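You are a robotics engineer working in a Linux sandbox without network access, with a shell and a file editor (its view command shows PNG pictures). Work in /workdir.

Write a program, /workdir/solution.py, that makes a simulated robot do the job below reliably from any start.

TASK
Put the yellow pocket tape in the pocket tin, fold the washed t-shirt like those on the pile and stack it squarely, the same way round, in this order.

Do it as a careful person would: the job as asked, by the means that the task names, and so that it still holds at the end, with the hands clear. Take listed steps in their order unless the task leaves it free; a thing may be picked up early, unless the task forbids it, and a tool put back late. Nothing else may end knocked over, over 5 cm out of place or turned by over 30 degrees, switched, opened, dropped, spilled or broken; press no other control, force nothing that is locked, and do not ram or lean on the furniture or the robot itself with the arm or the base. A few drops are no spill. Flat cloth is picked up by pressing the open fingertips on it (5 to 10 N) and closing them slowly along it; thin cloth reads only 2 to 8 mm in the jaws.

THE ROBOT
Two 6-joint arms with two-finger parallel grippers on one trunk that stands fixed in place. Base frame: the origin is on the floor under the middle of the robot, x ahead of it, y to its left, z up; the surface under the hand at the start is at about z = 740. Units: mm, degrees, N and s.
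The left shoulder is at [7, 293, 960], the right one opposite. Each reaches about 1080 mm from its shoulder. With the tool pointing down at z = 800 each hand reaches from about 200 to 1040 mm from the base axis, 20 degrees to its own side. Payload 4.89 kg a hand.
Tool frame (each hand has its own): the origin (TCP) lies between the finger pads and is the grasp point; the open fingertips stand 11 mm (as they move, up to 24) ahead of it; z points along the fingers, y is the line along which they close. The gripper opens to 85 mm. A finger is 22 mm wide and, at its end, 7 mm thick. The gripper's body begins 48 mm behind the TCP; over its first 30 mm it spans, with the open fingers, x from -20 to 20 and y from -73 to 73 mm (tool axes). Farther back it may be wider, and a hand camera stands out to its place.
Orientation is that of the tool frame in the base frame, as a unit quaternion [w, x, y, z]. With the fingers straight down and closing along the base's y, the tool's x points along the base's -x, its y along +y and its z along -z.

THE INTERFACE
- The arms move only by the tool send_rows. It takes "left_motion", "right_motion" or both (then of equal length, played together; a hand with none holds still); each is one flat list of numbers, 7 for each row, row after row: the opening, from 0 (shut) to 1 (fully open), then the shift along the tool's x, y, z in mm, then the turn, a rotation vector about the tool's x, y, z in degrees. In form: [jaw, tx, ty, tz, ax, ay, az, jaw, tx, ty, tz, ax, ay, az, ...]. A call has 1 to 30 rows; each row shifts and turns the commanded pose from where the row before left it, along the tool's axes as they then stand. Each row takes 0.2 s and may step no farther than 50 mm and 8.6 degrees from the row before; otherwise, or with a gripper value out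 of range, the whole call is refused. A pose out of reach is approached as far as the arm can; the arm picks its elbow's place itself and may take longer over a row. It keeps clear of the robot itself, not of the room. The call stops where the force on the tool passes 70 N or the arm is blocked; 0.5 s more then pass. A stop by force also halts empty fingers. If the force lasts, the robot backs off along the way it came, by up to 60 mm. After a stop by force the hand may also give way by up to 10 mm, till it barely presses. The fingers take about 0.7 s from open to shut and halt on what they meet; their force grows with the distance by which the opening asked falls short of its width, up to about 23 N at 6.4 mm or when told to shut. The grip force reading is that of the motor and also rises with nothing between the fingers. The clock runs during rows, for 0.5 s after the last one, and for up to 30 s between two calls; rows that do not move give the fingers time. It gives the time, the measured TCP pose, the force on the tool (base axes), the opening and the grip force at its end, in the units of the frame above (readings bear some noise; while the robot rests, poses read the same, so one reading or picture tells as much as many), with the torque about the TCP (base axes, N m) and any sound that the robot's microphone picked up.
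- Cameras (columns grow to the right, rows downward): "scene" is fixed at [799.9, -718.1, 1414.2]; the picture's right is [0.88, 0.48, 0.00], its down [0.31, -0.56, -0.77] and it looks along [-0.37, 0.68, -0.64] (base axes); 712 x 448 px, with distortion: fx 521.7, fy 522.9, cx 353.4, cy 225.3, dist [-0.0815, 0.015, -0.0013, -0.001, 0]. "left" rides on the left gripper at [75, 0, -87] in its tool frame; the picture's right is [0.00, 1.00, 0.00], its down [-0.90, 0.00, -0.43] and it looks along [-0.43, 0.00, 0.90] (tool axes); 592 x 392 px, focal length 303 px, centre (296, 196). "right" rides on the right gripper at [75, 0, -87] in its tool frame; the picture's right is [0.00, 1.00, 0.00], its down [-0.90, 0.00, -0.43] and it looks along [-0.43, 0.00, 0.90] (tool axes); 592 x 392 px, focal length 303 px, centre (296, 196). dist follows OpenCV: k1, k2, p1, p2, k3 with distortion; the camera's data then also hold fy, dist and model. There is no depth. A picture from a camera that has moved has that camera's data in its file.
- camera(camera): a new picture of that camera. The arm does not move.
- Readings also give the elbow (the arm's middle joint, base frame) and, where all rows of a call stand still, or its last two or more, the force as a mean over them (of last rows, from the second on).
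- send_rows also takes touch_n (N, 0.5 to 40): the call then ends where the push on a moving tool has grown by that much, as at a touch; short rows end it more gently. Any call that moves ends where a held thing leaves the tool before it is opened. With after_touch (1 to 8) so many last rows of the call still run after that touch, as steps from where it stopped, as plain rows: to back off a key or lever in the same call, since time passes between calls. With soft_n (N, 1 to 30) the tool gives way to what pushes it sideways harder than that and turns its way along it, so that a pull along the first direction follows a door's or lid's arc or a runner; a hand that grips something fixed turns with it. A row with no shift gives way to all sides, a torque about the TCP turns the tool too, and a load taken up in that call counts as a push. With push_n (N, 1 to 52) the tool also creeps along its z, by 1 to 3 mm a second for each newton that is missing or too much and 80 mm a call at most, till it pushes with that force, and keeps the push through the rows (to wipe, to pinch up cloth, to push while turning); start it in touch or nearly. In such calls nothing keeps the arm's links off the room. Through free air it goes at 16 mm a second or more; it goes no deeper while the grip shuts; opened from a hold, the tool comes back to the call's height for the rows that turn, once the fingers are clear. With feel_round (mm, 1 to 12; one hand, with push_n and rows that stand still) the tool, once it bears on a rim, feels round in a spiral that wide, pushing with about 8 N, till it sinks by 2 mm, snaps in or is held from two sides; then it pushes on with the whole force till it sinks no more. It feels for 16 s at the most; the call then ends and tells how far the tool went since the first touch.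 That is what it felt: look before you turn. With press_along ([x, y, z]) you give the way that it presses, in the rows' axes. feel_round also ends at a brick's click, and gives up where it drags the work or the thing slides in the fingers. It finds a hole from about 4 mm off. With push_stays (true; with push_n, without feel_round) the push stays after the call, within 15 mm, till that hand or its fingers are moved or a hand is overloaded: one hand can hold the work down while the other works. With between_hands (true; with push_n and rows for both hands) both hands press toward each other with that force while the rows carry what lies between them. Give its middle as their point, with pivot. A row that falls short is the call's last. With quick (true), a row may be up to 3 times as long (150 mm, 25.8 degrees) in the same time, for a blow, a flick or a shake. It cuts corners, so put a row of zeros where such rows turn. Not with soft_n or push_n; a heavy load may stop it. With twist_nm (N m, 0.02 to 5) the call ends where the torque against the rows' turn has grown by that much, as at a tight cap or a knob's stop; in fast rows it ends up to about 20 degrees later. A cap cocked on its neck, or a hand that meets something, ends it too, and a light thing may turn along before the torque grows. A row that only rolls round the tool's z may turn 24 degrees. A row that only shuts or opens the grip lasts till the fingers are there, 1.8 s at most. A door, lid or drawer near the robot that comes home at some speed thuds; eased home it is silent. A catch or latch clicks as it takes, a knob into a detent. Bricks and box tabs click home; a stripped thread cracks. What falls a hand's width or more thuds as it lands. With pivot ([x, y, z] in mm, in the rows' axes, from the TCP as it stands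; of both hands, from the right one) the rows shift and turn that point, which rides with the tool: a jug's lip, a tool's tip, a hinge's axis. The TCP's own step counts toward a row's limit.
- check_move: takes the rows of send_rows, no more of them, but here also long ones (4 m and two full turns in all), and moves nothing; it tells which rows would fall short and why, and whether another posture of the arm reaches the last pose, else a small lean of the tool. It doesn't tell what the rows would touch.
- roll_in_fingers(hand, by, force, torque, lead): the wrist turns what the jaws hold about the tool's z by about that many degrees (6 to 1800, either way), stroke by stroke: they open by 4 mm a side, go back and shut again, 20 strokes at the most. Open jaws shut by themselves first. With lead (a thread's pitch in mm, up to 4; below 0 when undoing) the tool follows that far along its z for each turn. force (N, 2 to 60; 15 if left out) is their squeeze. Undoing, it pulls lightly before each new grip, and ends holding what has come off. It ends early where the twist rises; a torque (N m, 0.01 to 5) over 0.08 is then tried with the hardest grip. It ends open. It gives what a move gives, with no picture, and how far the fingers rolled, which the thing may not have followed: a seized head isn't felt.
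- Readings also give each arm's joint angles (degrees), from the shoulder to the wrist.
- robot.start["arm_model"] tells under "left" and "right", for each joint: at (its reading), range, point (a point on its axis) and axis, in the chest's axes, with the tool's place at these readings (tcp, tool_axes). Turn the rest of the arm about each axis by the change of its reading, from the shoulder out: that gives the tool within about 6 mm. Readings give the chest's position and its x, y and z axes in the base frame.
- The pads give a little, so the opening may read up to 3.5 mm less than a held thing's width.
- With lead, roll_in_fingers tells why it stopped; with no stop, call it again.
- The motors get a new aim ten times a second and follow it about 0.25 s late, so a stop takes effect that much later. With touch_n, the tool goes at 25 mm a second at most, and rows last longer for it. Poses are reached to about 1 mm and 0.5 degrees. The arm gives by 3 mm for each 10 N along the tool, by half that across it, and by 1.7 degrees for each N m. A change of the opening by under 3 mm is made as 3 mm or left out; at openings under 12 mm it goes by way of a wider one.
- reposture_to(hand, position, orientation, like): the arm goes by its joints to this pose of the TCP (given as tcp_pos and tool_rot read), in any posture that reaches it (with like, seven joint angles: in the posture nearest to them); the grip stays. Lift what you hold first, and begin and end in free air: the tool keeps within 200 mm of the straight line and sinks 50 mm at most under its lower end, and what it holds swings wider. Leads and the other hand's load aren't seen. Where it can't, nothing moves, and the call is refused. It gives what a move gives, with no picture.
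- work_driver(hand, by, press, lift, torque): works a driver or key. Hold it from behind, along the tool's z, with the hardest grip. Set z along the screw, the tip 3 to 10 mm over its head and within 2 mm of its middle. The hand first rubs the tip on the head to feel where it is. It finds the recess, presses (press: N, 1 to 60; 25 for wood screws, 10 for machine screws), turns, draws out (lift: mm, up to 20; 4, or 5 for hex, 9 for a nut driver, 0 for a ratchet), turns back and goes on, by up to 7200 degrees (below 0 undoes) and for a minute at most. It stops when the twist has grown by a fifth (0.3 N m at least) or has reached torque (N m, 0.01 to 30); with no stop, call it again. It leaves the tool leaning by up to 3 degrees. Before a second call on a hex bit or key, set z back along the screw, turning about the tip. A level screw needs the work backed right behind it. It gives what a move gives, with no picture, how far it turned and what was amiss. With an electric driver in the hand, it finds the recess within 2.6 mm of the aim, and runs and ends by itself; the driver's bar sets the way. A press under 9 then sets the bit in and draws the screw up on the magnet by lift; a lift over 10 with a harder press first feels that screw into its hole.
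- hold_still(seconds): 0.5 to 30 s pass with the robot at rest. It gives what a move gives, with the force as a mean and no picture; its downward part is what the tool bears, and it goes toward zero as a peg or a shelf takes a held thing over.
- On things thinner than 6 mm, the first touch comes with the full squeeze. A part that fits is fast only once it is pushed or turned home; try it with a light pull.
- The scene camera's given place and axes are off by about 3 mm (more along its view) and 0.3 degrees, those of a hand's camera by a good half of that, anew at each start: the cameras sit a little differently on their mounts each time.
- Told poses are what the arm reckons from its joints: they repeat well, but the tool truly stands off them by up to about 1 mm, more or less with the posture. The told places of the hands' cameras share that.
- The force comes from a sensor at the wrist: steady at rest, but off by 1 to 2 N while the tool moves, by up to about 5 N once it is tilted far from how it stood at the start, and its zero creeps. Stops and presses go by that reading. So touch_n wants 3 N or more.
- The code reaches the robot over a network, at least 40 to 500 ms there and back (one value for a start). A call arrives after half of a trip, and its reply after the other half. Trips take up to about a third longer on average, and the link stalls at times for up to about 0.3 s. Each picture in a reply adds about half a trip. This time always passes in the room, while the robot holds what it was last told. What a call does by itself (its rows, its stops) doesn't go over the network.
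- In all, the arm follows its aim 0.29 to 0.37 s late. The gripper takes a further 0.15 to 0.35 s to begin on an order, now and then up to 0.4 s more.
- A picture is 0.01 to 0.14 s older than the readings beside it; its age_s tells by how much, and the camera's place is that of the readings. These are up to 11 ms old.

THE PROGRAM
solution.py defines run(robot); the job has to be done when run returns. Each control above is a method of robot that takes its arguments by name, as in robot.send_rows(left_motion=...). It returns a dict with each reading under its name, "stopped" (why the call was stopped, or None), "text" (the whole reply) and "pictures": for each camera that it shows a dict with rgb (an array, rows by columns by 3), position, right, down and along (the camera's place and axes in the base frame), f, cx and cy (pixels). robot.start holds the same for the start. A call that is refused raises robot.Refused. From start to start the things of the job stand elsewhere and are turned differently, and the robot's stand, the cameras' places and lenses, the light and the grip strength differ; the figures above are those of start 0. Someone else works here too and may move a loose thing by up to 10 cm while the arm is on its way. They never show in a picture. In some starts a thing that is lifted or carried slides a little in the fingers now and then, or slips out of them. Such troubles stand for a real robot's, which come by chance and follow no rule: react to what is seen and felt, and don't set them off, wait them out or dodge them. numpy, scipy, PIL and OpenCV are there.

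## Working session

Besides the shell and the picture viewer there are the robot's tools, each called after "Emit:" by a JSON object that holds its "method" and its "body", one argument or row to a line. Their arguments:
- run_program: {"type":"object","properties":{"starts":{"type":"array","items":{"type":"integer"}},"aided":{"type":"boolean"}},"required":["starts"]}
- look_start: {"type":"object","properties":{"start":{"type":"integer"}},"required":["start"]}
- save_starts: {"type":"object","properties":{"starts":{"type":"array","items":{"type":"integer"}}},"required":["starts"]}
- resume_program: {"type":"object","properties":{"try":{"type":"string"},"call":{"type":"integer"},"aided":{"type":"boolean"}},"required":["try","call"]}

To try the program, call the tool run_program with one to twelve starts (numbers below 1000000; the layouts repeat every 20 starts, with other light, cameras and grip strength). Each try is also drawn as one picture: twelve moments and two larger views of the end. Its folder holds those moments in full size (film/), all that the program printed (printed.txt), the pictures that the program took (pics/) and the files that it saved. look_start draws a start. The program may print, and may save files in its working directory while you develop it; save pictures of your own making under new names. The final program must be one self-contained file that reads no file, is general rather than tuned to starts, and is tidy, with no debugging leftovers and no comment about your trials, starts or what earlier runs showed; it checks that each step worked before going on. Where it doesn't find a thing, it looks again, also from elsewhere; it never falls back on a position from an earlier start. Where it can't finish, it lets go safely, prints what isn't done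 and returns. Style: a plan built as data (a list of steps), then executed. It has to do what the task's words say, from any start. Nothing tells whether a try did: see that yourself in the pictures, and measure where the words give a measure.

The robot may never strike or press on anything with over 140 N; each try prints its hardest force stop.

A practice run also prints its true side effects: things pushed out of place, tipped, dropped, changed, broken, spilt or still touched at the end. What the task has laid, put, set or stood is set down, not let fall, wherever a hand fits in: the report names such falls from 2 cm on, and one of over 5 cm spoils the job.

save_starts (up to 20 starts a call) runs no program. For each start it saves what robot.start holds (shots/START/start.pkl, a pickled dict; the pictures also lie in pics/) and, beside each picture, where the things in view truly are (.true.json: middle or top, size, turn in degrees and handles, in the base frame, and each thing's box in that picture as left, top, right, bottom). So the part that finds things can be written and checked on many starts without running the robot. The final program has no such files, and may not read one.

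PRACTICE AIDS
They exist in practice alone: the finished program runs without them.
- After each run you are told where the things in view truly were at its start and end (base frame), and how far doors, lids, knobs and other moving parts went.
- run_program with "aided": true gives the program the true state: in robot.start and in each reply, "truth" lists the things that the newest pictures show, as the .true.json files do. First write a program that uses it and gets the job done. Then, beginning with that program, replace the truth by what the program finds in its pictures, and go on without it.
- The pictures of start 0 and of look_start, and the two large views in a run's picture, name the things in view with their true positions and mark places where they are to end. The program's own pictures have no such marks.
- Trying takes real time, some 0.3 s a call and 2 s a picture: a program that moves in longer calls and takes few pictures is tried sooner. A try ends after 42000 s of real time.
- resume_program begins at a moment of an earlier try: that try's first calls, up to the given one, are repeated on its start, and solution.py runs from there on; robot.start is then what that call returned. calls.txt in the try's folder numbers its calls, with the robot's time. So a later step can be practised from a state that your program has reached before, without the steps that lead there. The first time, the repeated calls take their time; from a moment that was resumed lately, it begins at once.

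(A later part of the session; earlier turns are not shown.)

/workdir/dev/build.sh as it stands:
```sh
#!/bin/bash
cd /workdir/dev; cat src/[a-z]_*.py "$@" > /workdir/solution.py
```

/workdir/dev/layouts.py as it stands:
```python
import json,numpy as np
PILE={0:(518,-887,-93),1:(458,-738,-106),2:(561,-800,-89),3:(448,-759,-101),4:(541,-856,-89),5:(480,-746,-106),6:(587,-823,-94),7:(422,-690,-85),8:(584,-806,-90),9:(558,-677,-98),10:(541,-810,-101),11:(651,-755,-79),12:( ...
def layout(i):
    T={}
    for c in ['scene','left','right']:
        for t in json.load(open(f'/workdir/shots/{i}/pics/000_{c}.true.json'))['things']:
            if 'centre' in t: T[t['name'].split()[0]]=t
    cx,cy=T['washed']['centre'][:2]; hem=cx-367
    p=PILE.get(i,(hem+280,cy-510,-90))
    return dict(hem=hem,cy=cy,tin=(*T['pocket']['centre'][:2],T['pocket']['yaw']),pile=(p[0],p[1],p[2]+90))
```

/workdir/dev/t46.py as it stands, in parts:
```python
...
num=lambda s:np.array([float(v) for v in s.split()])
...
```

```bash
cd /workdir/dev; cat src/c_arm.py src/d_plan.py
```

```text
# ---------------------------------------------------------------- the arms

SHOULDERS = np.array([(60, 420, 960), (60, -420, 960)], float)
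UPPER_ARM, FOREARM, WRIST_ASIDE, WRIST_BACK, HAND = 425, 392, 134, 100, 242
LINK_RADII = np.array([85, 82, 47, 84, 50, 68, 38, 39, 39, 35, 22, 21.0])
SLAB = np.array([160, 555, 797])              # the arms' mounting: its front, sides and top
FINGERS_DOWN = Rotation.from_quat([0, 1, 0, 0])
CAMERA = np.array([75, 0, -87 - TIP])         # from the fingertips, tool axes
PARKED = np.array([(450, 330, 1000, 0, 0, 0), (450, -680, 1000, 0, 0, 0)], float)


def leaning(lean):
    return Rotation.from_rotvec(np.stack([lean[..., 1], -lean[..., 0], 0 * lean[..., 0]], -1), degrees=True)


def tool_frame(pose):
    """TCP and orientation of hand poses."""
    turn = leaning(pose[..., 4:]) * Rotation.from_rotvec(pose[..., 3:4] * UP, degrees=True) * FINGERS_DOWN
    return pose[..., :3] - turn.apply(TIP * UP), turn


def hand_pose(tcp, turn, near_yaw):
    along = turn.apply(UP)
    aside = np.linalg.norm(along[:2])
    lean = along[:2] * np.degrees(np.arctan2(aside, -along[2])) / max(aside, 1e-9)
    ahead = (leaning(lean).inv() * turn).apply([-1, 0, 0])
    yaw = near_yaw + wrap(np.degrees(np.arctan2(ahead[1], ahead[0])) - near_yaw)
    return np.r_[tcp + TIP * along, yaw, lean]


def drawn_back(poses, way):
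    """Hand poses moved back along their fingers."""
    along = leaning(poses.reshape(-1, 6)[:, 4:]).apply(-UP)
    return poses - way * np.c_[along, 0 * along].reshape(poses.shape)


def bearing(hand, point):
    offset = point[..., :2] - SHOULDERS[hand, :2]
    return np.degrees(np.arctan2(offset[..., 1], offset[..., 0]))


def posture(hand, poses):
    """The links as segments, the reach to spare and the last joint's angle for hand poses."""
    tcp, turn = tool_frame(poses)
    mirror = np.array([1, 1 if hand == RIGHT else -1, 1])
    tcp = (tcp - SHOULDERS[hand]) * mirror
    x, y, z = (turn.apply(axis) * mirror for axis in np.eye(3))
    wrist = tcp - HAND * z
    radius = np.hypot(wrist[:, 0], wrist[:, 1])
    swing = np.degrees(np.arctan2(wrist[:, 1], wrist[:, 0]) - np.arcsin(np.minimum(1, WRIST_ASIDE / radius)))
    out = np.c_[unit(swing), 0 * swing]
    side = np.cross(UP, out)
    last = np.cross(z, side)
    last /= np.linalg.norm(last, axis=1, keepdims=True)
    end = wrist - WRIST_BACK * last
    span = np.hypot((end * out).sum(1), end[:, 2])
    bend = np.clip((UPPER_ARM ** 2 + span ** 2 - FOREARM ** 2) / (2 * UPPER_ARM * span), -1, 1)
    rise = (np.arctan2(end[:, 2], (end * out).sum(1)) + np.arccos(bend))[:, None]
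    elbow = UPPER_ARM * (np.cos(rise) * out + np.sin(rise) * UP)
    knuckle = end - WRIST_ASIDE * side
    links = [(0 * out - 100 * UP, 0 * out + 20 * UP), (135 * side, 0.11 * elbow + 140 * side),
             (138 * side, elbow + 138 * side), (0.93 * elbow + 162 * side, elbow + 24 * side),
             (elbow - 7 * side, knuckle - 7 * side), (0.11 * elbow + 0.89 * knuckle, knuckle),
             (knuckle - 25 * side, end), (end - 22 * last, wrist), (wrist - 31 * z, tcp - 87 * z),
             (tcp - 55 * z - 47 * y, tcp - 55 * z + 47 * y), (tcp - 60 * z, tcp),
             (tcp - 100 * z - 41 * x, tcp - 100 * z + 74 * x)]
    twist = np.degrees(np.arctan2((np.cross(x, last) * z).sum(1), -(last * x).sum(1)))
    upright = swing - mirror[1] * poses[:, 3]
    spare = np.min([UPPER_ARM + FOREARM - span, span - 150, radius - 170], 0)
    return ((np.array(links) * mirror + SHOULDERS[hand]).transpose(2, 0, 1, 3), spare,
            upright + wrap(twist - upright))


def link_gap(first, second):
    """The least room between the outer links of one arm and the inner links of another."""
    dot = functools.partial(np.einsum, '...k,...k')
    one, two = np.diff(first, axis=2), np.diff(second, axis=2).swapaxes(1, 2)
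    offset = first[:, :, None, 0] - second[:, None, :, 0]
    both, on_one, on_two = dot(one, two), dot(one, offset), dot(two, offset)
    long_one, long_two = dot(one, one), dot(two, two)
    s = np.clip((both * on_two - on_one * long_two) / (long_one * long_two - both ** 2 + 1), 0, 1)
    t = np.clip((both * s + on_two) / long_two, 0, 1)
    s = np.clip((both * t - on_one) / long_one, 0, 1)
    offset += s[..., None] * one - t[..., None] * two
    radii = LINK_RADII[-first.shape[1]:, None] + LINK_RADII[:second.shape[1]]
    return (np.sqrt(dot(offset, offset)) - radii).min((1, 2))


def box_gap(links, pose, extent):
    """The least room between the outer links of an arm and a box that stands on the floor."""
    points = links[:, :, None, 0] + np.linspace(0, 1, 5)[:, None] * np.diff(links, axis=2)
    points[..., :2] = (points[..., :2] - pose[:2]) @ unit(pose[2] + np.array([0, 90])).T
    outside = np.linalg.norm(np.maximum(0, np.abs(points) - extent), axis=-1)
    return (outside.min(2) - LINK_RADII[-links.shape[1]:]).min(1)


def margins(path, far_edge, pile=None):
    """Room (mm) at poses of both hands: between the arms, then for each in reach, at the wrist's
    end, to the wall, to its own shoulder, to the slab and to the pile."""
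    arms = [posture(hand, path[:, hand]) for hand in BOTH]
    rooms = [link_gap(arms[LEFT][0], arms[RIGHT][0]) - 12]
    for links, spare, twist in arms:
        rooms += [spare, 3 * (172 - np.abs(twist)),
                  far_edge + 90 - (links[..., 0] + LINK_RADII[:, None]).max((1, 2)),
                  link_gap(links[:, 7:], links[:, :3]) - 12, box_gap(links[:, 9:], np.zeros(3), SLAB) + 5]
        if pile is not None:
            rooms.append(box_gap(links[:, 9:], pile, np.r_[PILE_HALF, PILE_TOP]) + 15)
    return np.stack(rooms, 1)


def view_pose(hand, target, height, yaw):
    """A reachable pose that shows the target clear of the fingers, from as near above as can be."""
    inward = -unit(bearing(hand, target))
    yaw = bearing(hand, target) + wrap(yaw - bearing(hand, target), 180)
    for back in range(0, 700, 20):
        lean = -inward * np.degrees(np.arctan2(back, height)) - 12 * unit(yaw)
        pose = np.r_[target[:2] + back * inward, TABLE + height, yaw, lean]
        pose[:3] -= tool_frame(pose)[1].apply(CAMERA)
        if posture(hand, pose[None])[1][0] > 20:
            return pose
    raise Trouble('there is no place to look from')


# ---------------------------------------------------------------- planning the folds

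# A fold gives stations for the line from the left hand's pinch to the right one's, first in the
# frame of what is picked up and then in that of where it is laid.  A station is the line's middle
# (along, to the left, height), its turn, its rise and the fingers' roll across it.  A move is the
# station that it ends at, its step per row, and the seconds that the cloth then hangs at rest.
# `pitches` sets the left fingers' lean along the line at some stations; elsewhere it is free.
# The jaws begin a pinch at `opening`; they read `thickness` at least if it caught every layer.
Fold = namedtuple('Fold', 'thing span floor lift lay moves pitches opening thickness')
CROSS_FOLD = Fold(thing=SHIRT, span=430, floor=TABLE,
                  lift=[(CREASE, 0, 2, -90, 0, 0), (CREASE, 0, 400, -90, 0, 0)],
                  lay=[(744, 0, 372, -90, 0, 10), (384, 0, 35, -90, 0, 20), (342, 0, 13, -90, 0, 22)],
                  moves=[(1, 35, 0), (2, 35, 1.5), (4, 25, 0)], pitches={}, opening=0.5, thickness=1.5)
# The hands go out to the right and come back, which makes the right fold.  The left one holds the
# crease's end low and points it away from the collar, so that it kinks instead of rolling over.
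SIDE_FOLDS = Fold(thing=FOLDED, span=271, floor=PILE_TOP,
                  lift=[(492.5, 132, 4, 0, 0, 0), (492.5, 32, 503, 0, 0, 0)],
                  lay=[(-21, 80, 503, 0, 0, 0), (-6, -145, 260, 0, 12, 0), (-6, -90, 222, 0, 12, 0),
                       (-21, 40, 34, 0, 0, 0), (-21, 109, 18, 0, 0, 0)],
                  moves=[(1, 40, 0), (2, 35, 1.5), (3, 25, 0), (6, 20, 0)],
                  pitches={2: -12, 3: -10, 4: -14, 5: -12}, opening=0.7, thickness=5.3)
LEG = 4                             # poses of a path from one station to the next
BRUSH = 15                          # by so much the cloth's edge may meet the tin or the pile
FOLDED_BODY = rectangle(CREASE, 660, -BODY_HALF, BODY_HALF)
FOLDED_AREA = mirrored([(CREASE - 5, 255), (405, 305), (590, 310), (660, 245), (705, 78)])


def stations(pose, table, floor):
    """A fold's stations in the base frame, for one pose or many."""
    table = np.array(table, float)
    rows = np.broadcast_to(table, np.shape(pose)[:-1] + table.shape).copy()
    rows[..., :2] = placed(pose, table)
    rows[..., 2] += floor
    rows[..., 3] += np.asarray(pose)[..., 2:]
    return rows


def fingertips(rows, span):
    half = np.concatenate([unit(rows[..., 3]) * span, rows[..., 4:5]], -1) / 2
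    return np.stack([rows[..., :3] - half, rows[..., :3] + half], -2)


def lean_limit(z):
    return np.clip(28 + (z - TABLE) / 11, 28, 60)


def rough_room(rows, span, far_edge):
    """Room over a set of stations: in reach with the hands leaning out, to the slab and to the wall."""
    tips = fingertips(rows, span)
    offset = tips - SHOULDERS
    distance = np.linalg.norm(offset[..., :2], axis=-1)
    z = tips[..., 2]
    in_line = np.abs((offset[..., :2] * unit(rows[..., 3:4])).sum(-1)) / distance
    rise = np.radians(np.where(z < TABLE + 8, 22 * in_line, lean_limit(z) - 4)) - np.arctan2(HAND + TIP, WRIST_BACK)
    hand = np.hypot(HAND + TIP, WRIST_BACK)
    out = np.sqrt((UPPER_ARM + FOREARM) ** 2 - (offset[..., 2] - hand * np.sin(rise)) ** 2) + hand * np.cos(rise)
    return np.min([np.hypot(out, WRIST_ASIDE) - distance, distance - 280, tips[..., 0] - SLAB[0] - 40,
                   far_edge + 62 - tips[..., 0]], (0, -1, -2))


def with_ends(path):
    """A fold's path with the poses before the pinch and after the release."""
    return np.r_[above(path[:1], 45), path, above(drawn_back(path[-1:], 35), 25)]


def plan_fold(fold, source, target, pile, far_edge):
    """Paths of both hands that make a fold, the one with the most room first."""
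    rows = np.vstack([stations(source, fold.lift, TABLE), stations(target, fold.lay, fold.floor)])
    dense = finer(rows, LEG)
    tips = fingertips(dense, fold.span)
    line = dense[:, 3, None, None]
    firm = np.where(rows[:, 2] < fold.floor + 60, 0.3, 0.04)[:, None, None, None] * [1, 1, 3]

    def paths(turns, flips):
        """Turns are pitch along the line, roll across it and skew, by station, variant and hand."""
        turns = turns.copy()
        turns[0, ..., 1] = 0                # both fingertips must meet the cloth together
        turns = finer(turns, LEG)
        lean = turns[..., :1] * unit(line) + turns[..., 1:2] * unit(line + 90)
        return np.concatenate([np.broadcast_to(tips[:, None], turns.shape),
                               (line + flips + turns[..., 2])[..., None], lean], -1)

    def costs(variants, flips):
        turns = variants.reshape(-1, len(rows), 2, 3).swapaxes(0, 1)
        poses = paths(turns, flips)
        poses = with_ends(poses[::2])
        room = margins(poses.reshape(-1, 2, 6), far_edge, pile).reshape(*poses.shape[:2], -1)
        steep = np.linalg.norm(poses[..., 4:], axis=-1) - lean_limit(poses[..., 2])
        wanted = np.stack(np.broadcast_arrays(turns[0, ..., 0], rows[:, 5, None, None], 0), -1)
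        terms = [np.maximum(0, 25 - room), 2 * np.maximum(0, steep), firm * (turns - wanted),
                 0.3 * turns[:1, ..., 0], 0.05 * np.diff(turns, axis=0)]
        terms += [2 * (turns[None, station, :, LEFT, 0] - pitch) for station, pitch in fold.pitches.items()]
        return np.hstack([term.swapaxes(0, 1).reshape(turns.shape[1], -1) for term in terms])

    def slopes(turns, flips):
        return (costs(turns + 0.01 * np.eye(len(turns)), flips) - costs(turns, flips)).T / 0.01

    choices = []
    for hand in BOTH:
        twists = {flip: np.abs(dense[:, 3] + flip - bearing(hand, tips[:, hand])).max() for flip in (0, 180, -180)}
        choices.append([flip for flip in twists if twists[flip] <= max(150, min(twists.values()) + 20)])
    fits = []
    for flips, (pitch, roll) in itertools.product(itertools.product(*choices), [(0, 0), (-22, 0), (0, -30)]):
        start = np.zeros((len(rows), 2, 3))
        start[:2, :, 0] = pitch, -pitch
        start[2:, LEFT, 1] = roll
        fit = least_squares(lambda turns, flips: costs(turns, flips)[0], start.ravel(), slopes,
                            args=(flips,), x_scale=10, ftol=0.01, max_nfev=30)
        fits.append((fit.cost, paths(fit.x.reshape(-1, 1, 2, 3), flips)[:, 0]))
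    return [path for _, path in sorted(fits, key=lambda fit: fit[0])]


def push_poses(pile, goal, lean):
    """The right hand's poses for a push through the pile's middle: ready, in touch, at the end, away."""
    endwise = np.abs(relative(pile, goal)).argmax() == 0
    pile, depth = pile + (0, 0, 90 * endwise), PILE_HALF[0 if endwise else 1]
    along, left = relative(pile, goal)
    inward = np.sign(left) * unit(pile[2] + 90)
    contact = shifted(pile, np.clip(-0.85 * depth * along / abs(left), -60, 60), 0)[:2] - (depth + 11) * inward
    way = shifted(pile, 1.15 * along, left)[:2] - pile[:2]          # the pile lags a slanting push
    spots = contact + np.outer([0, 0, 1, 1], way) - np.outer([24, 0, 0, 24], inward)
    return [np.r_[spot, TABLE - 6, pile[2] - 90, lean * inward] for spot in spots]


def swept_by(pile, goal):
    """The area that the pile passes over."""
    length, width = PILE_HALF
    corners = placed([pile, goal], rectangle(-length, length + 15, -width, width)).reshape(-1, 2)
    return corners[ConvexHull(corners).vertices[::-1]]


def shirt_places(tin, edges):
    """Where the shirt might lie between its folds, and the room that each place roughly leaves."""
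    grid = np.stack(np.meshgrid(np.arange(edges.near + 150, edges.far - 130, 12), np.arange(-500, 500, 16),
                                np.arange(-112, 49, 8)), -1).reshape(-1, 3)
    places = np.c_[placed(grid, [-FOLDED_BODY.mean(0)])[:, 0], grid[:, 2]]
    x, y = placed(places, FOLDED_BODY).T
    rooms = np.min([separation(placed(places, FOLDED_AREA), tin) + BRUSH,
                    x.min(0) - edges.near + 20, edges.far + 20 - x.max(0), edges.left + 20 - y.max(0),
                    rough_room(stations(places, CROSS_FOLD.lay, TABLE), CROSS_FOLD.span, edges.far),
                    rough_room(stations(places, SIDE_FOLDS.lift, TABLE), SIDE_FOLDS.span, edges.far)], 0)
    return places[rooms > 5], rooms[rooms > 5]


def pile_spots(pile, tin, edges):
    """Where the pile might be slid, the room that this roughly leaves, and what speaks against it."""
    for left, skew in [(0, 0), *itertools.product(range(40, 860, 20), range(-16, 28, 4))]:
        spot = shifted(pile, -left * np.tan(np.radians(skew)), left)
        room = rough_room(stations(spot, SIDE_FOLDS.lay, PILE_TOP), SIDE_FOLDS.span, edges.far)
        if left:
            swept = swept_by(pile, spot)
            pushes = [(PARKED[LEFT], pose) for pose in push_poses(pile, spot, 0) + push_poses(spot, pile, 10)]
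            room = min(room, swept[:, 0].min() - max(edges.near - 100, SLAB[0]), separation(swept, tin) - 40,
                       10 + margins(np.array(pushes), edges.far).min())
        if room > 5:
            yield spot, min(room, 45), 0.015 * left + 0.03 * skew ** 2


def plan_layout(shirt, tin, pile, edges):
    """Paths for the cross fold, where it lays the shirt, and where the pile stands for the side folds."""
    tin = placed(tin, TIN.outline)
    places, rooms = shirt_places(tin, edges)
    areas = placed(places, FOLDED_AREA)
    spots, scores = [], []
    for spot, room, drawback in pile_spots(pile, tin, edges):
        clear = separation(areas, swept_by(pile, spot)) + BRUSH
        spots.append(spot)
        scores.append(np.where(clear > 5, np.minimum(room, np.minimum(rooms, clear)), -np.inf)
                      + 0.04 * (np.minimum(rooms, 70) + np.minimum(clear, 70)) - drawback)
    spots, scores = np.array(spots), np.array(scores)
    best_room, best = 3, None
    for _ in range(20):
        if best_room > 18 or not np.isfinite(scores).any():
            break
        i, j = np.unravel_index(scores.argmax(), scores.shape)
        cross = plan_fold(CROSS_FOLD, shirt, places[j], pile, edges.far)
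        sides = plan_fold(SIDE_FOLDS, places[j], spots[i], spots[i], edges.far)
        rooms = margins(with_ends(sides[0]), edges.far, spots[i])
        at_place = min(margins(with_ends(cross[0]), edges.far, pile).min(), rooms[:LEG + 3].min())
        at_spot = rooms[LEG + 3:].min()
        if min(at_place, at_spot) > best_room:
            best_room, best = min(at_place, at_spot), (cross, places[j], spots[i])
        if at_place < at_spot:
            scores[:, np.abs(areas - areas[j]).max((1, 2)) < 50] = -np.inf
        else:
            scores[np.abs(spots - spots[i]).max(1) < 25] = -np.inf
    if best is None:
        raise Trouble('there is no room within reach of both hands to fold the shirt')
    return best
```

```bash
cd /workdir/dev; cat src/e_hands.py src/f_job.py
```

```text
# ---------------------------------------------------------------- moving

def paced(keys, step, ramp):
    """Poses along the keys, a row apart, that start and end gently."""
    dense = finer(keys, 12)
    lengths = []
    for hand in BOTH:
        tcp, turn = tool_frame(dense[:, hand])
        lengths += [np.linalg.norm(np.diff(tcp, axis=0), axis=1) / step,
                    np.degrees((turn[:-1].inv() * turn[1:]).magnitude()) / 7.5]
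    covered = np.r_[0, np.cumsum(np.max(lengths, 0) + 1e-6)]
    for count in itertools.count(1):
        speed = np.minimum(1, np.minimum(np.arange(1, count + 1), np.arange(count, 0, -1)) / ramp)
        if speed.sum() >= covered[-1]:
            at = np.interp(speed.cumsum() / speed.sum() * covered[-1], covered, np.arange(len(dense)))
            return between(dense, at)


def raised(poses):
    """Both hands' poses at cruising height or above, drawn in where that is out of reach."""
    poses = poses.copy()
    for hand, pose in enumerate(poses):
        if pose[2] < CRUISE:
            pose[2] = CRUISE
            pose[:2] -= max(0, 8 - posture(hand, pose[None])[1][0]) * unit(bearing(hand, pose))
    return poses


def arguments(motions):
    return {NAMES[hand] + '_motion': np.round(rows, 3).ravel().tolist() for hand, rows in motions.items()}


class Hands:
    """Moves the arms through hand poses, and reads and looks with them."""

    def __init__(self, robot):
        self.robot = robot
        self.far_edge = 1000.0
        self.note(robot.start)
        self.jaws = [min(1.0, self.width(hand) / STROKE) for hand in BOTH]

    def note(self, readings):
        self.readings = readings
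        self.poses = np.array([self.read_pose(hand) for hand in BOTH])

    def read_pose(self, hand):
        tcp, turn, joints = (np.array(self.readings[f'{NAMES[hand]}_{key}'], float)
                             for key in ('tcp_pos', 'tool_rot', 'joint angles'))
        wound = joints[0] - joints[-1]
        return hand_pose(tcp, Rotation.from_quat(np.roll(turn, -1)), wound if hand == RIGHT else -wound)

    def width(self, hand):
        return self.readings[NAMES[hand] + '_grip_width']

    def rows(self, path, hands):
        """The rows that take these hands from where they are along a path."""
        motions = {}
        for hand in hands:
            tcp, turn = tool_frame(np.vstack([self.poses[hand], path[:, hand]]))
            back = turn[:-1].inv()
            motions[hand] = np.c_[np.full(len(path), self.jaws[hand]), back.apply(np.diff(tcp, axis=0)),
                                  (back * turn[1:]).as_rotvec(degrees=True)]
        return motions

    def send(self, motions, **options):
        self.note(self.robot.send_rows(**arguments(motions), **options))
        return self.readings['stopped']

    def can_follow(self, path):
        return 'fall short' not in self.robot.check_move(**arguments(self.rows(path, BOTH)))['text']

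    def grip(self, hands, openings, **options):
        """Take the jaws through these openings where they stand."""
        stopped = self.send({hand: [(opening, 0, 0, 0, 0, 0, 0) for opening in openings] for hand in hands},
                            **options)
        for hand in hands:
            self.jaws[hand] = openings[-1]
        if stopped:
            raise Trouble(stopped)

    def follow(self, keys, step=45, ramp=2, hands=BOTH, **options):
        """Move through poses of both hands; tells whether a touch that was asked for ended it."""
        path = paced(np.array([self.poses, *keys]), step, ramp)
        for part in np.array_split(path, -(-len(path) // 30)):
            stopped = self.send(self.rows(part, hands), **options)
            if stopped and 'touch_n' in options and 'as was asked' in stopped:
                return True
            if stopped:
                raise Trouble(stopped)
            if np.abs(self.poses - part[-1]).max() > 15:
                raise Trouble('an arm fell short of its aim')
        return False

    def move(self, hand, *poses, **options):
        """Move one hand straight through poses."""
        keys = np.tile(self.poses, (len(poses), 1, 1))
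        keys[:, hand] = poses
        return self.follow(keys, hands=[hand], **options)

    def route(self, end, room):
        """Keys to poses of both hands, over the things and round each other."""
        stops = np.array([self.poses, raised(self.poses), PARKED, raised(end), end])
        onward = [(0, 1), (1, 2, 3), (2, 3), (3, 4), (4,)]

        @functools.cache
        def way_on(at):
            """The cost and the keys of the best way on, with each hand at one of its stops."""
            ways = []
            for after in itertools.product(onward[at[LEFT]], onward[at[RIGHT]]):
                if after != at:
                    leg = np.array([stops[at, BOTH], stops[after, BOTH]])
                    tight = np.maximum(0, room - margins(finer(leg, 12), self.far_edge)[1:])
                    length = np.linalg.norm(leg[1] - leg[0], axis=1).max() + 5
                    cost, keys = way_on(after)
                    ways.append((cost + length * (1 + (tight ** 2).mean()), [leg[1], *keys]))
            return min(ways, key=lambda way: way[0], default=(0, []))
        return way_on((0, 0))[1]

    def travel(self, goals):
        """Bring hands to poses; a hand that would be in the way is parked."""
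        end = np.array([goals.get(hand, self.poses[hand]) for hand in BOTH])
        if margins(end[None], self.far_edge)[0, 0] < 35:
            end = np.array([goals.get(hand, PARKED[hand]) for hand in BOTH])
        try:
            self.follow(self.route(end, 25))
        except Trouble:
            self.follow(self.route(PARKED, 50))
            self.follow(self.route(end, 50))

    def rest(self, seconds):
        self.note(self.robot.hold_still(seconds=seconds))

    def picture(self, hand):
        return View(self.robot.camera(camera=NAMES[hand])['pictures'][NAMES[hand]])

    def look(self, targets, height, yaw=0):
        """Views of one point for each hand that is given one; the other is parked."""
        self.travel({hand: view_pose(hand, np.asarray(targets[hand], float), height, yaw)
                     if hand in targets else PARKED[hand] for hand in BOTH})
        return [self.picture(hand) for hand in targets]

    def withdraw(self):
        """Draw low hands back along their fingers, then up a little."""
        low = self.poses[:, 2:3] < CRUISE
        back = drawn_back(self.poses, 35 * low)
        self.follow([back, above(back, 25 * low)], step=30)


# ---------------------------------------------------------------- the job

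SURVEY = [{LEFT: (400, 170), RIGHT: (420, -720)}, {LEFT: (760, -20), RIGHT: (760, -520)},
          {LEFT: (640, 380), RIGHT: (600, -950)}, {LEFT: (420, -100), RIGHT: (380, -900)},
          {LEFT: (600, 120), RIGHT: (520, -620)}, {LEFT: (480, 300), RIGHT: (720, -780)}]
TAPE_WIDTH = 52
PINCH_FORCE = 8


class Job:
    """What is known of the things, and the steps that change them."""

    def __init__(self, robot):
        self.hands = Hands(robot)
        self.edges = self.tape = self.tin = self.shirt = self.pile = None
        self.spot = self.home = None        # where the pile is needed, and where it belongs
        self.look_of_pile = PILE

    def survey(self):
        """Find everything, from more places as long as something is missing."""
        views = self.hands.look(SURVEY[0], 520)
        for targets in SURVEY[1:]:
            views += self.hands.look(targets, 520)
            found = [locate(views, thing) for thing in (TAPE, TIN, SHIRT, PILE)]
            self.edges = table_edges(views)
            if self.edges and all(pose is not None for pose in found):
                self.tape, self.tin, self.shirt, self.pile = found
                self.hands.far_edge = self.edges.far
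                return
        raise Trouble('the tape, the tin, the shirt and the pile are not all to be seen')

    def find(self, thing, near, hand, height):
        """Look at a thing afresh where it was, and from elsewhere if it doesn't show there."""
        length, width = np.ptp(thing.outline, axis=0)
        views = []
        for aside, higher, turn in [(0, 0, 0), (0, 150, -30), (-150, 150, -90), (150, 150, 30)]:
            views += self.hands.look({hand: middle(thing, near) + (0, aside)}, min(560, height + higher),
                                     near[2] + 90 * (length >= width) + turn)
            pose = locate(views, thing, near)
            if pose is not None:
                return pose
        raise Trouble(f'the {thing.name} is not to be seen')

    # ------------------------------------------------------------ the tape

    def tape_in_tin(self):
        self.tin = self.find(TIN, self.tin, LEFT, 380)
        self.tape = self.find(TAPE, self.tape, LEFT, 280)
        return (np.abs(relative(self.tin, self.tape)) < TIN.outline.max(0) - 20).all()

    def put_tape(self):
        if self.tape_in_tin():
            return
        try:
            self.carry_tape()
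        finally:
            self.hands.grip([LEFT], [max(0.78, self.hands.jaws[LEFT])])
            self.hands.withdraw()
        if not self.tape_in_tin():
            raise Trouble('it does not lie in the tin')

    def carry_tape(self):
        hands = self.hands
        tin = placed(self.tin, TIN.outline)
        yaws = wrap(self.tape[2], 90) + np.array([0, -90, 90])
        yaw = max(yaws, key=lambda yaw: min(15, separation(
            placed((*self.tape[:2], yaw), rectangle(-12, 12, -55, 55)), tin)))
        grasp = np.r_[self.tape[:2], TABLE + 3, yaw, 0, 0]
        target = np.r_[self.tin[:2], TABLE + 3, yaw + wrap(self.tin[2] + 90 - yaw, 180), 0, 0]
        hands.jaws[LEFT] = 0.95
        hands.travel({LEFT: above(grasp, 40)})
        if hands.move(LEFT, grasp, step=5, ramp=1, touch_n=5):
            raise Trouble('a finger met something on the way down')
        hands.grip([LEFT], [0.5])
        if abs(hands.width(LEFT) - TAPE_WIDTH) > 6:
            raise Trouble('the jaws did not close on it')
        hands.move(LEFT, above(grasp, 40), above(target, 40), step=30)
        hands.move(LEFT, above(target, -6), step=4, ramp=1, touch_n=4)
        if hands.poses[LEFT, 2] > target[2] + 17:
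            hands.move(LEFT, above(target, 40), above(grasp, 40), step=30)
            hands.move(LEFT, above(grasp, -6), step=4, ramp=1, touch_n=4)
            raise Trouble('it met the rim of the tin')
        self.tape = self.tin

    # ------------------------------------------------------------ the shirt

    def approach(self, fold, paths):
        """Bring the hands over the start of a path that they can follow, and return that path."""
        hands = self.hands
        hands.jaws = [fold.opening] * 2
        for path in paths:
            if margins(path, hands.far_edge).min() < 0:
                continue
            heights = np.array([above(path[0], height) for height in (150, 100, 45)])
            hands.travel(dict(enumerate(heights[np.minimum(15, margins(heights, hands.far_edge).min(1)).argmax()])))
            if hands.can_follow(path):
                if has_moved([hands.picture(hand) for hand in BOTH], fold.thing, self.shirt):
                    raise Trouble('the shirt has been moved')
                return path
        raise Trouble('the hands cannot both follow the fold')

    def pinch(self, fold, poses):
        """Press the fingertips on the cloth and shut them until they hold every layer; tells the misses."""
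        hands = self.hands
        start = poses.copy()
        start[:, 2] += 3 + 11 * np.sin(np.radians(np.linalg.norm(start[:, 4:], axis=1)))
        for misses in range(4):
            opening = fold.opening + 0.1 * misses
            hands.jaws = [opening] * 2
            hands.follow([above(start, 30)])
            hands.follow([start], step=10, ramp=1)
            hands.grip(BOTH, [opening] * 3 + [*np.arange(opening, 0.05, -0.125), 0, 0],
                       push_n=PINCH_FORCE + 0.6 * misses)
            if min(map(hands.width, BOTH)) > fold.thickness:
                return misses
            self.release()
        raise Trouble('the cloth could not be pinched')

    def release(self):
        self.hands.grip(BOTH, [0.4])
        self.hands.withdraw()

    def fold(self, fold, paths):
        hands = self.hands
        path = self.approach(fold, paths)
        misses = self.pinch(fold, path[0])
        path = path[:len(path) - min(misses, 2)]        # a miss gathers cloth, which unfolds ahead of the hands
        reached = 0
        try:
            for station, step, seconds in fold.moves:
                hands.follow(path[LEG * reached + 1:LEG * station + 1], step=step, ramp=5)
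                if min(map(hands.width, BOTH)) < 1:
                    raise Trouble('the cloth slipped out of a hand')
                if seconds:
                    hands.rest(seconds)
                reached = station
        except Trouble:
            nearest = np.abs(path - hands.poses).sum((1, 2)).argmin()
            hands.follow(above(path[nearest::-1], 10), step=30)
            raise
        finally:
            self.release()
        hands.follow(path[path[:, :, 2].min(1) > fold.floor + 130][-1:])

    def fold_across(self):
        self.shirt = self.find(SHIRT, self.shirt, RIGHT, 560)
        paths, place, self.spot = plan_layout(self.shirt, self.tin, self.pile, self.edges)
        self.fold(CROSS_FOLD, paths)
        self.shirt = place

    def see_folded(self):
        nearer = LEFT if middle(FOLDED, self.shirt)[1] > 50 else RIGHT
        self.shirt = self.find(FOLDED, self.shirt, nearer, 540)

    def fold_onto_pile(self):
        self.see_folded()
        self.fold(SIDE_FOLDS, plan_fold(SIDE_FOLDS, self.shirt, self.pile, self.pile, self.edges.far))
        self.look_of_pile = STACK

    def check_stack(self):
        if np.linalg.norm(relative(self.pile, self.find(STACK, self.pile, RIGHT, 540))) > 25:
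            raise Trouble('the shirt does not lie squarely on the pile')

    # ------------------------------------------------------------ the pile

    def see_pile(self):
        self.pile = self.find(self.look_of_pile, self.pile, RIGHT, 540)

    def pile_is_at(self, goal, tolerance):
        return np.linalg.norm(relative(self.pile, goal)) < tolerance

    def slide_pile(self, goal, lean):
        """Push the pile to a place, with two fingertips low on its side."""
        if self.pile_is_at(goal, 20):
            return
        hands = self.hands
        ready, start, end, away = push_poses(self.pile, goal, lean)
        hands.jaws[RIGHT] = 1.0
        hands.travel({LEFT: PARKED[LEFT], RIGHT: above(ready, 120)})
        try:
            hands.move(RIGHT, above(ready, 75), step=20)
            if hands.move(RIGHT, ready, step=5, ramp=1, touch_n=4):
                raise Trouble('a finger met something beside the pile')
            hands.move(RIGHT, start, step=8, ramp=1)
            hands.move(RIGHT, end, step=22, ramp=4)
            hands.move(RIGHT, away, step=30)
        finally:
            self.pile = self.pile + np.r_[hands.poses[RIGHT, :2] - ready[:2], 0]
            self.see_pile()
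        if not self.pile_is_at(goal, 30):
            raise Trouble('it did not go where it was pushed')

    def fetch_pile(self):
        if self.home is None:
            self.see_pile()
            self.home = self.pile
        self.slide_pile(self.spot, 0)

    def return_pile(self):
        if self.home is not None:
            self.slide_pile(self.home, 10)

    def park(self):
        self.hands.travel(dict(enumerate(PARKED)))


# A step that tidies up is taken even after another one has failed.
Step = namedtuple('Step', 'name action tries tidies')
PLAN = [Step('find the things', Job.survey, 2, False),
        Step('put the tape in the tin', Job.put_tape, 5, False),
        Step('fold the shirt across', Job.fold_across, 3, False),
        Step('check the cross fold', Job.see_folded, 1, False),
        Step('slide the pile within reach of both hands', Job.fetch_pile, 3, False),
        Step('fold the sides under, onto the pile', Job.fold_onto_pile, 3, False),
        Step('check the stack', Job.check_stack, 1, False),
        Step('slide the pile back to its place', Job.return_pile, 3, True),
        Step('take the hands clear', Job.park, 2, True)]


def carry_out(step, job, robot):
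    for _ in range(step.tries):
        try:
            step.action(job)
            return True
        except (Trouble, robot.Refused) as trouble:
            print(f'Could not {step.name}: {trouble}.')
    return False


def run(robot):
    job = Job(robot)
    undone = []
    for step in PLAN:
        if (undone and not step.tidies) or not carry_out(step, job, robot):
            undone.append(step.name)
    print('Not done: ' + '; '.join(undone) + '.' if undone else 'Done.')
```

```bash
cd /workdir/dev; export OMP_NUM_THREADS=1; python - <<'E'
import re
s=open('t46.py').read()
s=s.replace("log=open(d+'/log.txt').read(); tin=num(re.findall(r'found tin \\[([^\\]]*)\\]',log)[-1])","log=open(d+'/log.txt').read(); F=re.findall(r'found tin \\[([^\\]]*)\\]',log)\n    if not F: continue\n    tin=num(F[-1])")
open('t46.py','w').write(s)
E
timeout 500 python t46.py; cat o1.txt; cat log.py
```

```text
023 [None, array([539.3, 228.7,  -3.6])]
026 [None, array([540. , 224. ,  -3.3])]
028 [None, array([538.5, 226.7,  -3.2])]
120 [0, 0] [0. 0. 0.]
10 half [622. -21.] -80.0 left 400 skew -0 spot [ 617. -417.  -11.] min [25, 19] clear 22 26 lean [(-11, -50), (-6, -58), (-13, -48), (-11, -5)] flip 0 n 6 t 22
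11 half [612. -21.] -88.0 left 380 skew 12 spot [ 499. -397.   11.] min [21, 23] clear 8 5 lean [(-11, -30), (-9, -49), (-13, -32), (-11, -4)] flip 1 n 1 t 8
12 half [ 804. -146.] 8.0 left 380 skew 8 spot [ 408. -429.    3.] min [25, 24] clear 29 22 lean [(-11, -30), (-9, -44), (-13, -29), (-11, -5)] flip -182 n 1 t 11
13 half [586. -69.] -88.0 left 160 skew 12 spot [ 485. -446.   -3.] min [25, 20] clear 23 39 lean [(-11, -36), (-9, -55), (-13, -38), (-11, -1)] flip 0 n 1 t 8
14 half [593. -53.] -104.0 left 360 skew -0 spot [ 491. -428.    4.] min [25, 24] clear 11 12 lean [(-11, -33), (-9, -54), (-13, -36), (-11, -3)] flip 0 n 1 t 7
15 half [598.  11.] -80.0 left 240 skew 0 spot [ 469. -410.    6.] min [25, 24] clear 82 63 lean [(-11, -29), (-9, -46), (-13, -30), (-11, -3)] flip 0 n 2 t 16
16 half [598. -37.] -88.0 left 280 skew -0 spot [ 562. -420.   -6.] min [25, 24] clear 49 38 lean [(-11, -40), (-9, -55), (-13, -40), (-11, 0)] flip -0 n 2 t 11
17 half [ 574. -101.] -88.0 left 420 skew 24 spot [ 561. -473.  -13.] min [25, 10] clear 3 14 lean [(-11, -52), (-1, -61), (-11, -52), (-11, -10)] flip -0 n 3 t 13
18 half [ 550. -101.] -88.0 left 340 skew 16 spot [ 507. -437.    1.] min [25, 23] clear -0 -4 lean [(-11, -36), (-9, -56), (-13, -38), (-11, -2)] flip 0 n 2 t 8
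19 half [ 804. -191.] 16.0 left 460 skew 4 spot [ 411. -409.   21.] min [25, 23] clear 10 11 lean [(-11, -28), (-10, -49), (-13, -30), (-12, -10)] flip -180 n 3 t 18

# ======================= DEV LOGGING
import os, sys, time, pickle
_LOG = open('log.txt', 'a'); _print = print
def print(*a, **k):
    _print(*a, file=_LOG, flush=True)
    if a and str(a[0]).startswith(('Could', 'Done', 'Not ')): _print(*a)
np.set_printoptions(linewidth=220, suppress=True, precision=1)
START = int(os.getcwd().split('start')[-1]); T0 = time.time(); TRUTH = {}; LAST = []
def _who():
    names = []; f = sys._getframe(2)
    while f and f.f_code.co_name != 'carry_out':
        names.append(f.f_code.co_name); f = f.f_back
    return '<'.join(n for n in names if n not in ('follow', '_follow', '_send', '<listcomp>'))[:45]
_send0 = Hands.send
def _send(self, motions, **o):
    st = _send0(self, motions, **o); r = self.readings
    print('%5.1f (%4d) %-40s' % (r['time'], time.time() - T0, _who()), *['| %s F%s w%.1f' % (np.round(self.poses[h]).astype(int), np.round(r[NAMES[h] + '_force']).astype(int), self.width(h)) for h in motions], (st or '')[:150], flush=True)
    for line in r['text'].split('\n'):
        if 'reach' in line or 'short' in line or 'sound' in line or 'thud' in line: print('   !!', line[:250])
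    return st
Hands.send = _send
def snap(robot, cam):
    rep = robot.camera(camera=cam); TRUTH['now'] = rep.get('truth', []); LAST.append(dict(rep['pictures'][cam]))
    return rep['pictures'][cam]
Hands.picture = lambda self, hand: View(snap(self.robot, NAMES[hand]))
def truth(name):
    return [t for t in TRUTH.get('now', []) if name in t['name'] and 'centre' in t]
def cloth(tag='', frame=None):
    t = truth('washed')
    if t:
        t = t[0]; P = np.array(t['own_corners'] + [t['neck']])
        if frame is not None: P[:, :2] = [relative(frame, p) for p in P]
        print('   cloth', tag, 'top', t['top_z'], P.round().astype(int).tolist(), 'open', t['lies_open'])
_locate0 = locate
def locate(views, thing, near=None):
    p = _locate0(views, thing, near)
    key = {'tape': 'pocket tape', 'tin': 'pocket tin', 'pile': 'folded', 'stack': 'folded'}.get(thing.name)
    print('   found', thing.name, p, 'shift', None if p is None or near is None else np.r_[relative(near, p), p[2] - near[2]], [(t['centre'], t['yaw'] + 90 * (key == 'folded')) for t in truth(key)][:1] if key else '')
    if not key and p is not None: cloth('seen', p)
    return p
_moved0 = has_moved
def has_moved(views, thing, pose):
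    o = np.abs(edge_offsets(views, thing, pose, 40)); print('   MOVED?', (o > 25).sum(), (o <= 25).sum(), np.nanmedian(o).round(1))
    return _moved0(views, thing, pose)
_follow0 = Hands.follow
def _follow(self, keys, **o):
    r = _follow0(self, keys, **o)
    if sys._getframe(1).f_code.co_name == 'fold': snap(self.robot, 'scene'); cloth()
    return r
Hands.follow = _follow
_plan_layout0 = plan_layout
def plan_layout(*a):
    r = _plan_layout0(*a); print('   PLAN half', middle(FOLDED, r[1]), r[1][2], 'spot', r[2], 'args', a); return r
def _can(self, path):
    t = self.robot.check_move(**arguments(self.rows(path, BOTH)))['text']
    print('   CHECK', margins(path, self.far_edge).min(0), t[:300].replace('\n', ' '))
    return 'fall short' not in t
Hands.can_follow = _can
def sideviews(job):
    """keeps the last look from above and adds an oblique look at the stack from the right"""
    h = job.hands; c = job.pile; out = dict(pose=c, top=LAST[-1], label=LABEL); cloth('final', c)
    if job.look_of_pile is not STACK: return
    n = unit(c[2] - 90); best = None
    for lean in (20, 30, 10):
        yaw = bearing(RIGHT, c[:2] + 330 * n) + wrap(c[2] - 90 - bearing(RIGHT, c[:2] + 330 * n))
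        pose = np.r_[c[:2] + 330 * n, 1000, yaw + (180 if yaw < 0 else -180), -n * lean]
        pose[:3] -= tool_frame(pose)[1].apply(CAMERA)
        if best is None and margins(np.array([[PARKED[LEFT], pose]]), h.far_edge).min() > 10: best = pose
    if best is not None:
        try: h.travel({RIGHT: best}); h.picture(RIGHT); out['side'] = LAST[-1]
        except Trouble as e: print('   view failed', e)
    pickle.dump(out, open('stack.pkl', 'wb'))
LABEL = ''
PLAN.insert(-2, Step('views', sideviews, 1, True))
```

```bash
cd /workdir/dev; export OMP_NUM_THREADS=1; ./build.sh log.py; timeout 500 python mockfull.py 7210 | tail -30
```

```text
Done.
layout 7210 time 175 calls 55 cpu 30
```

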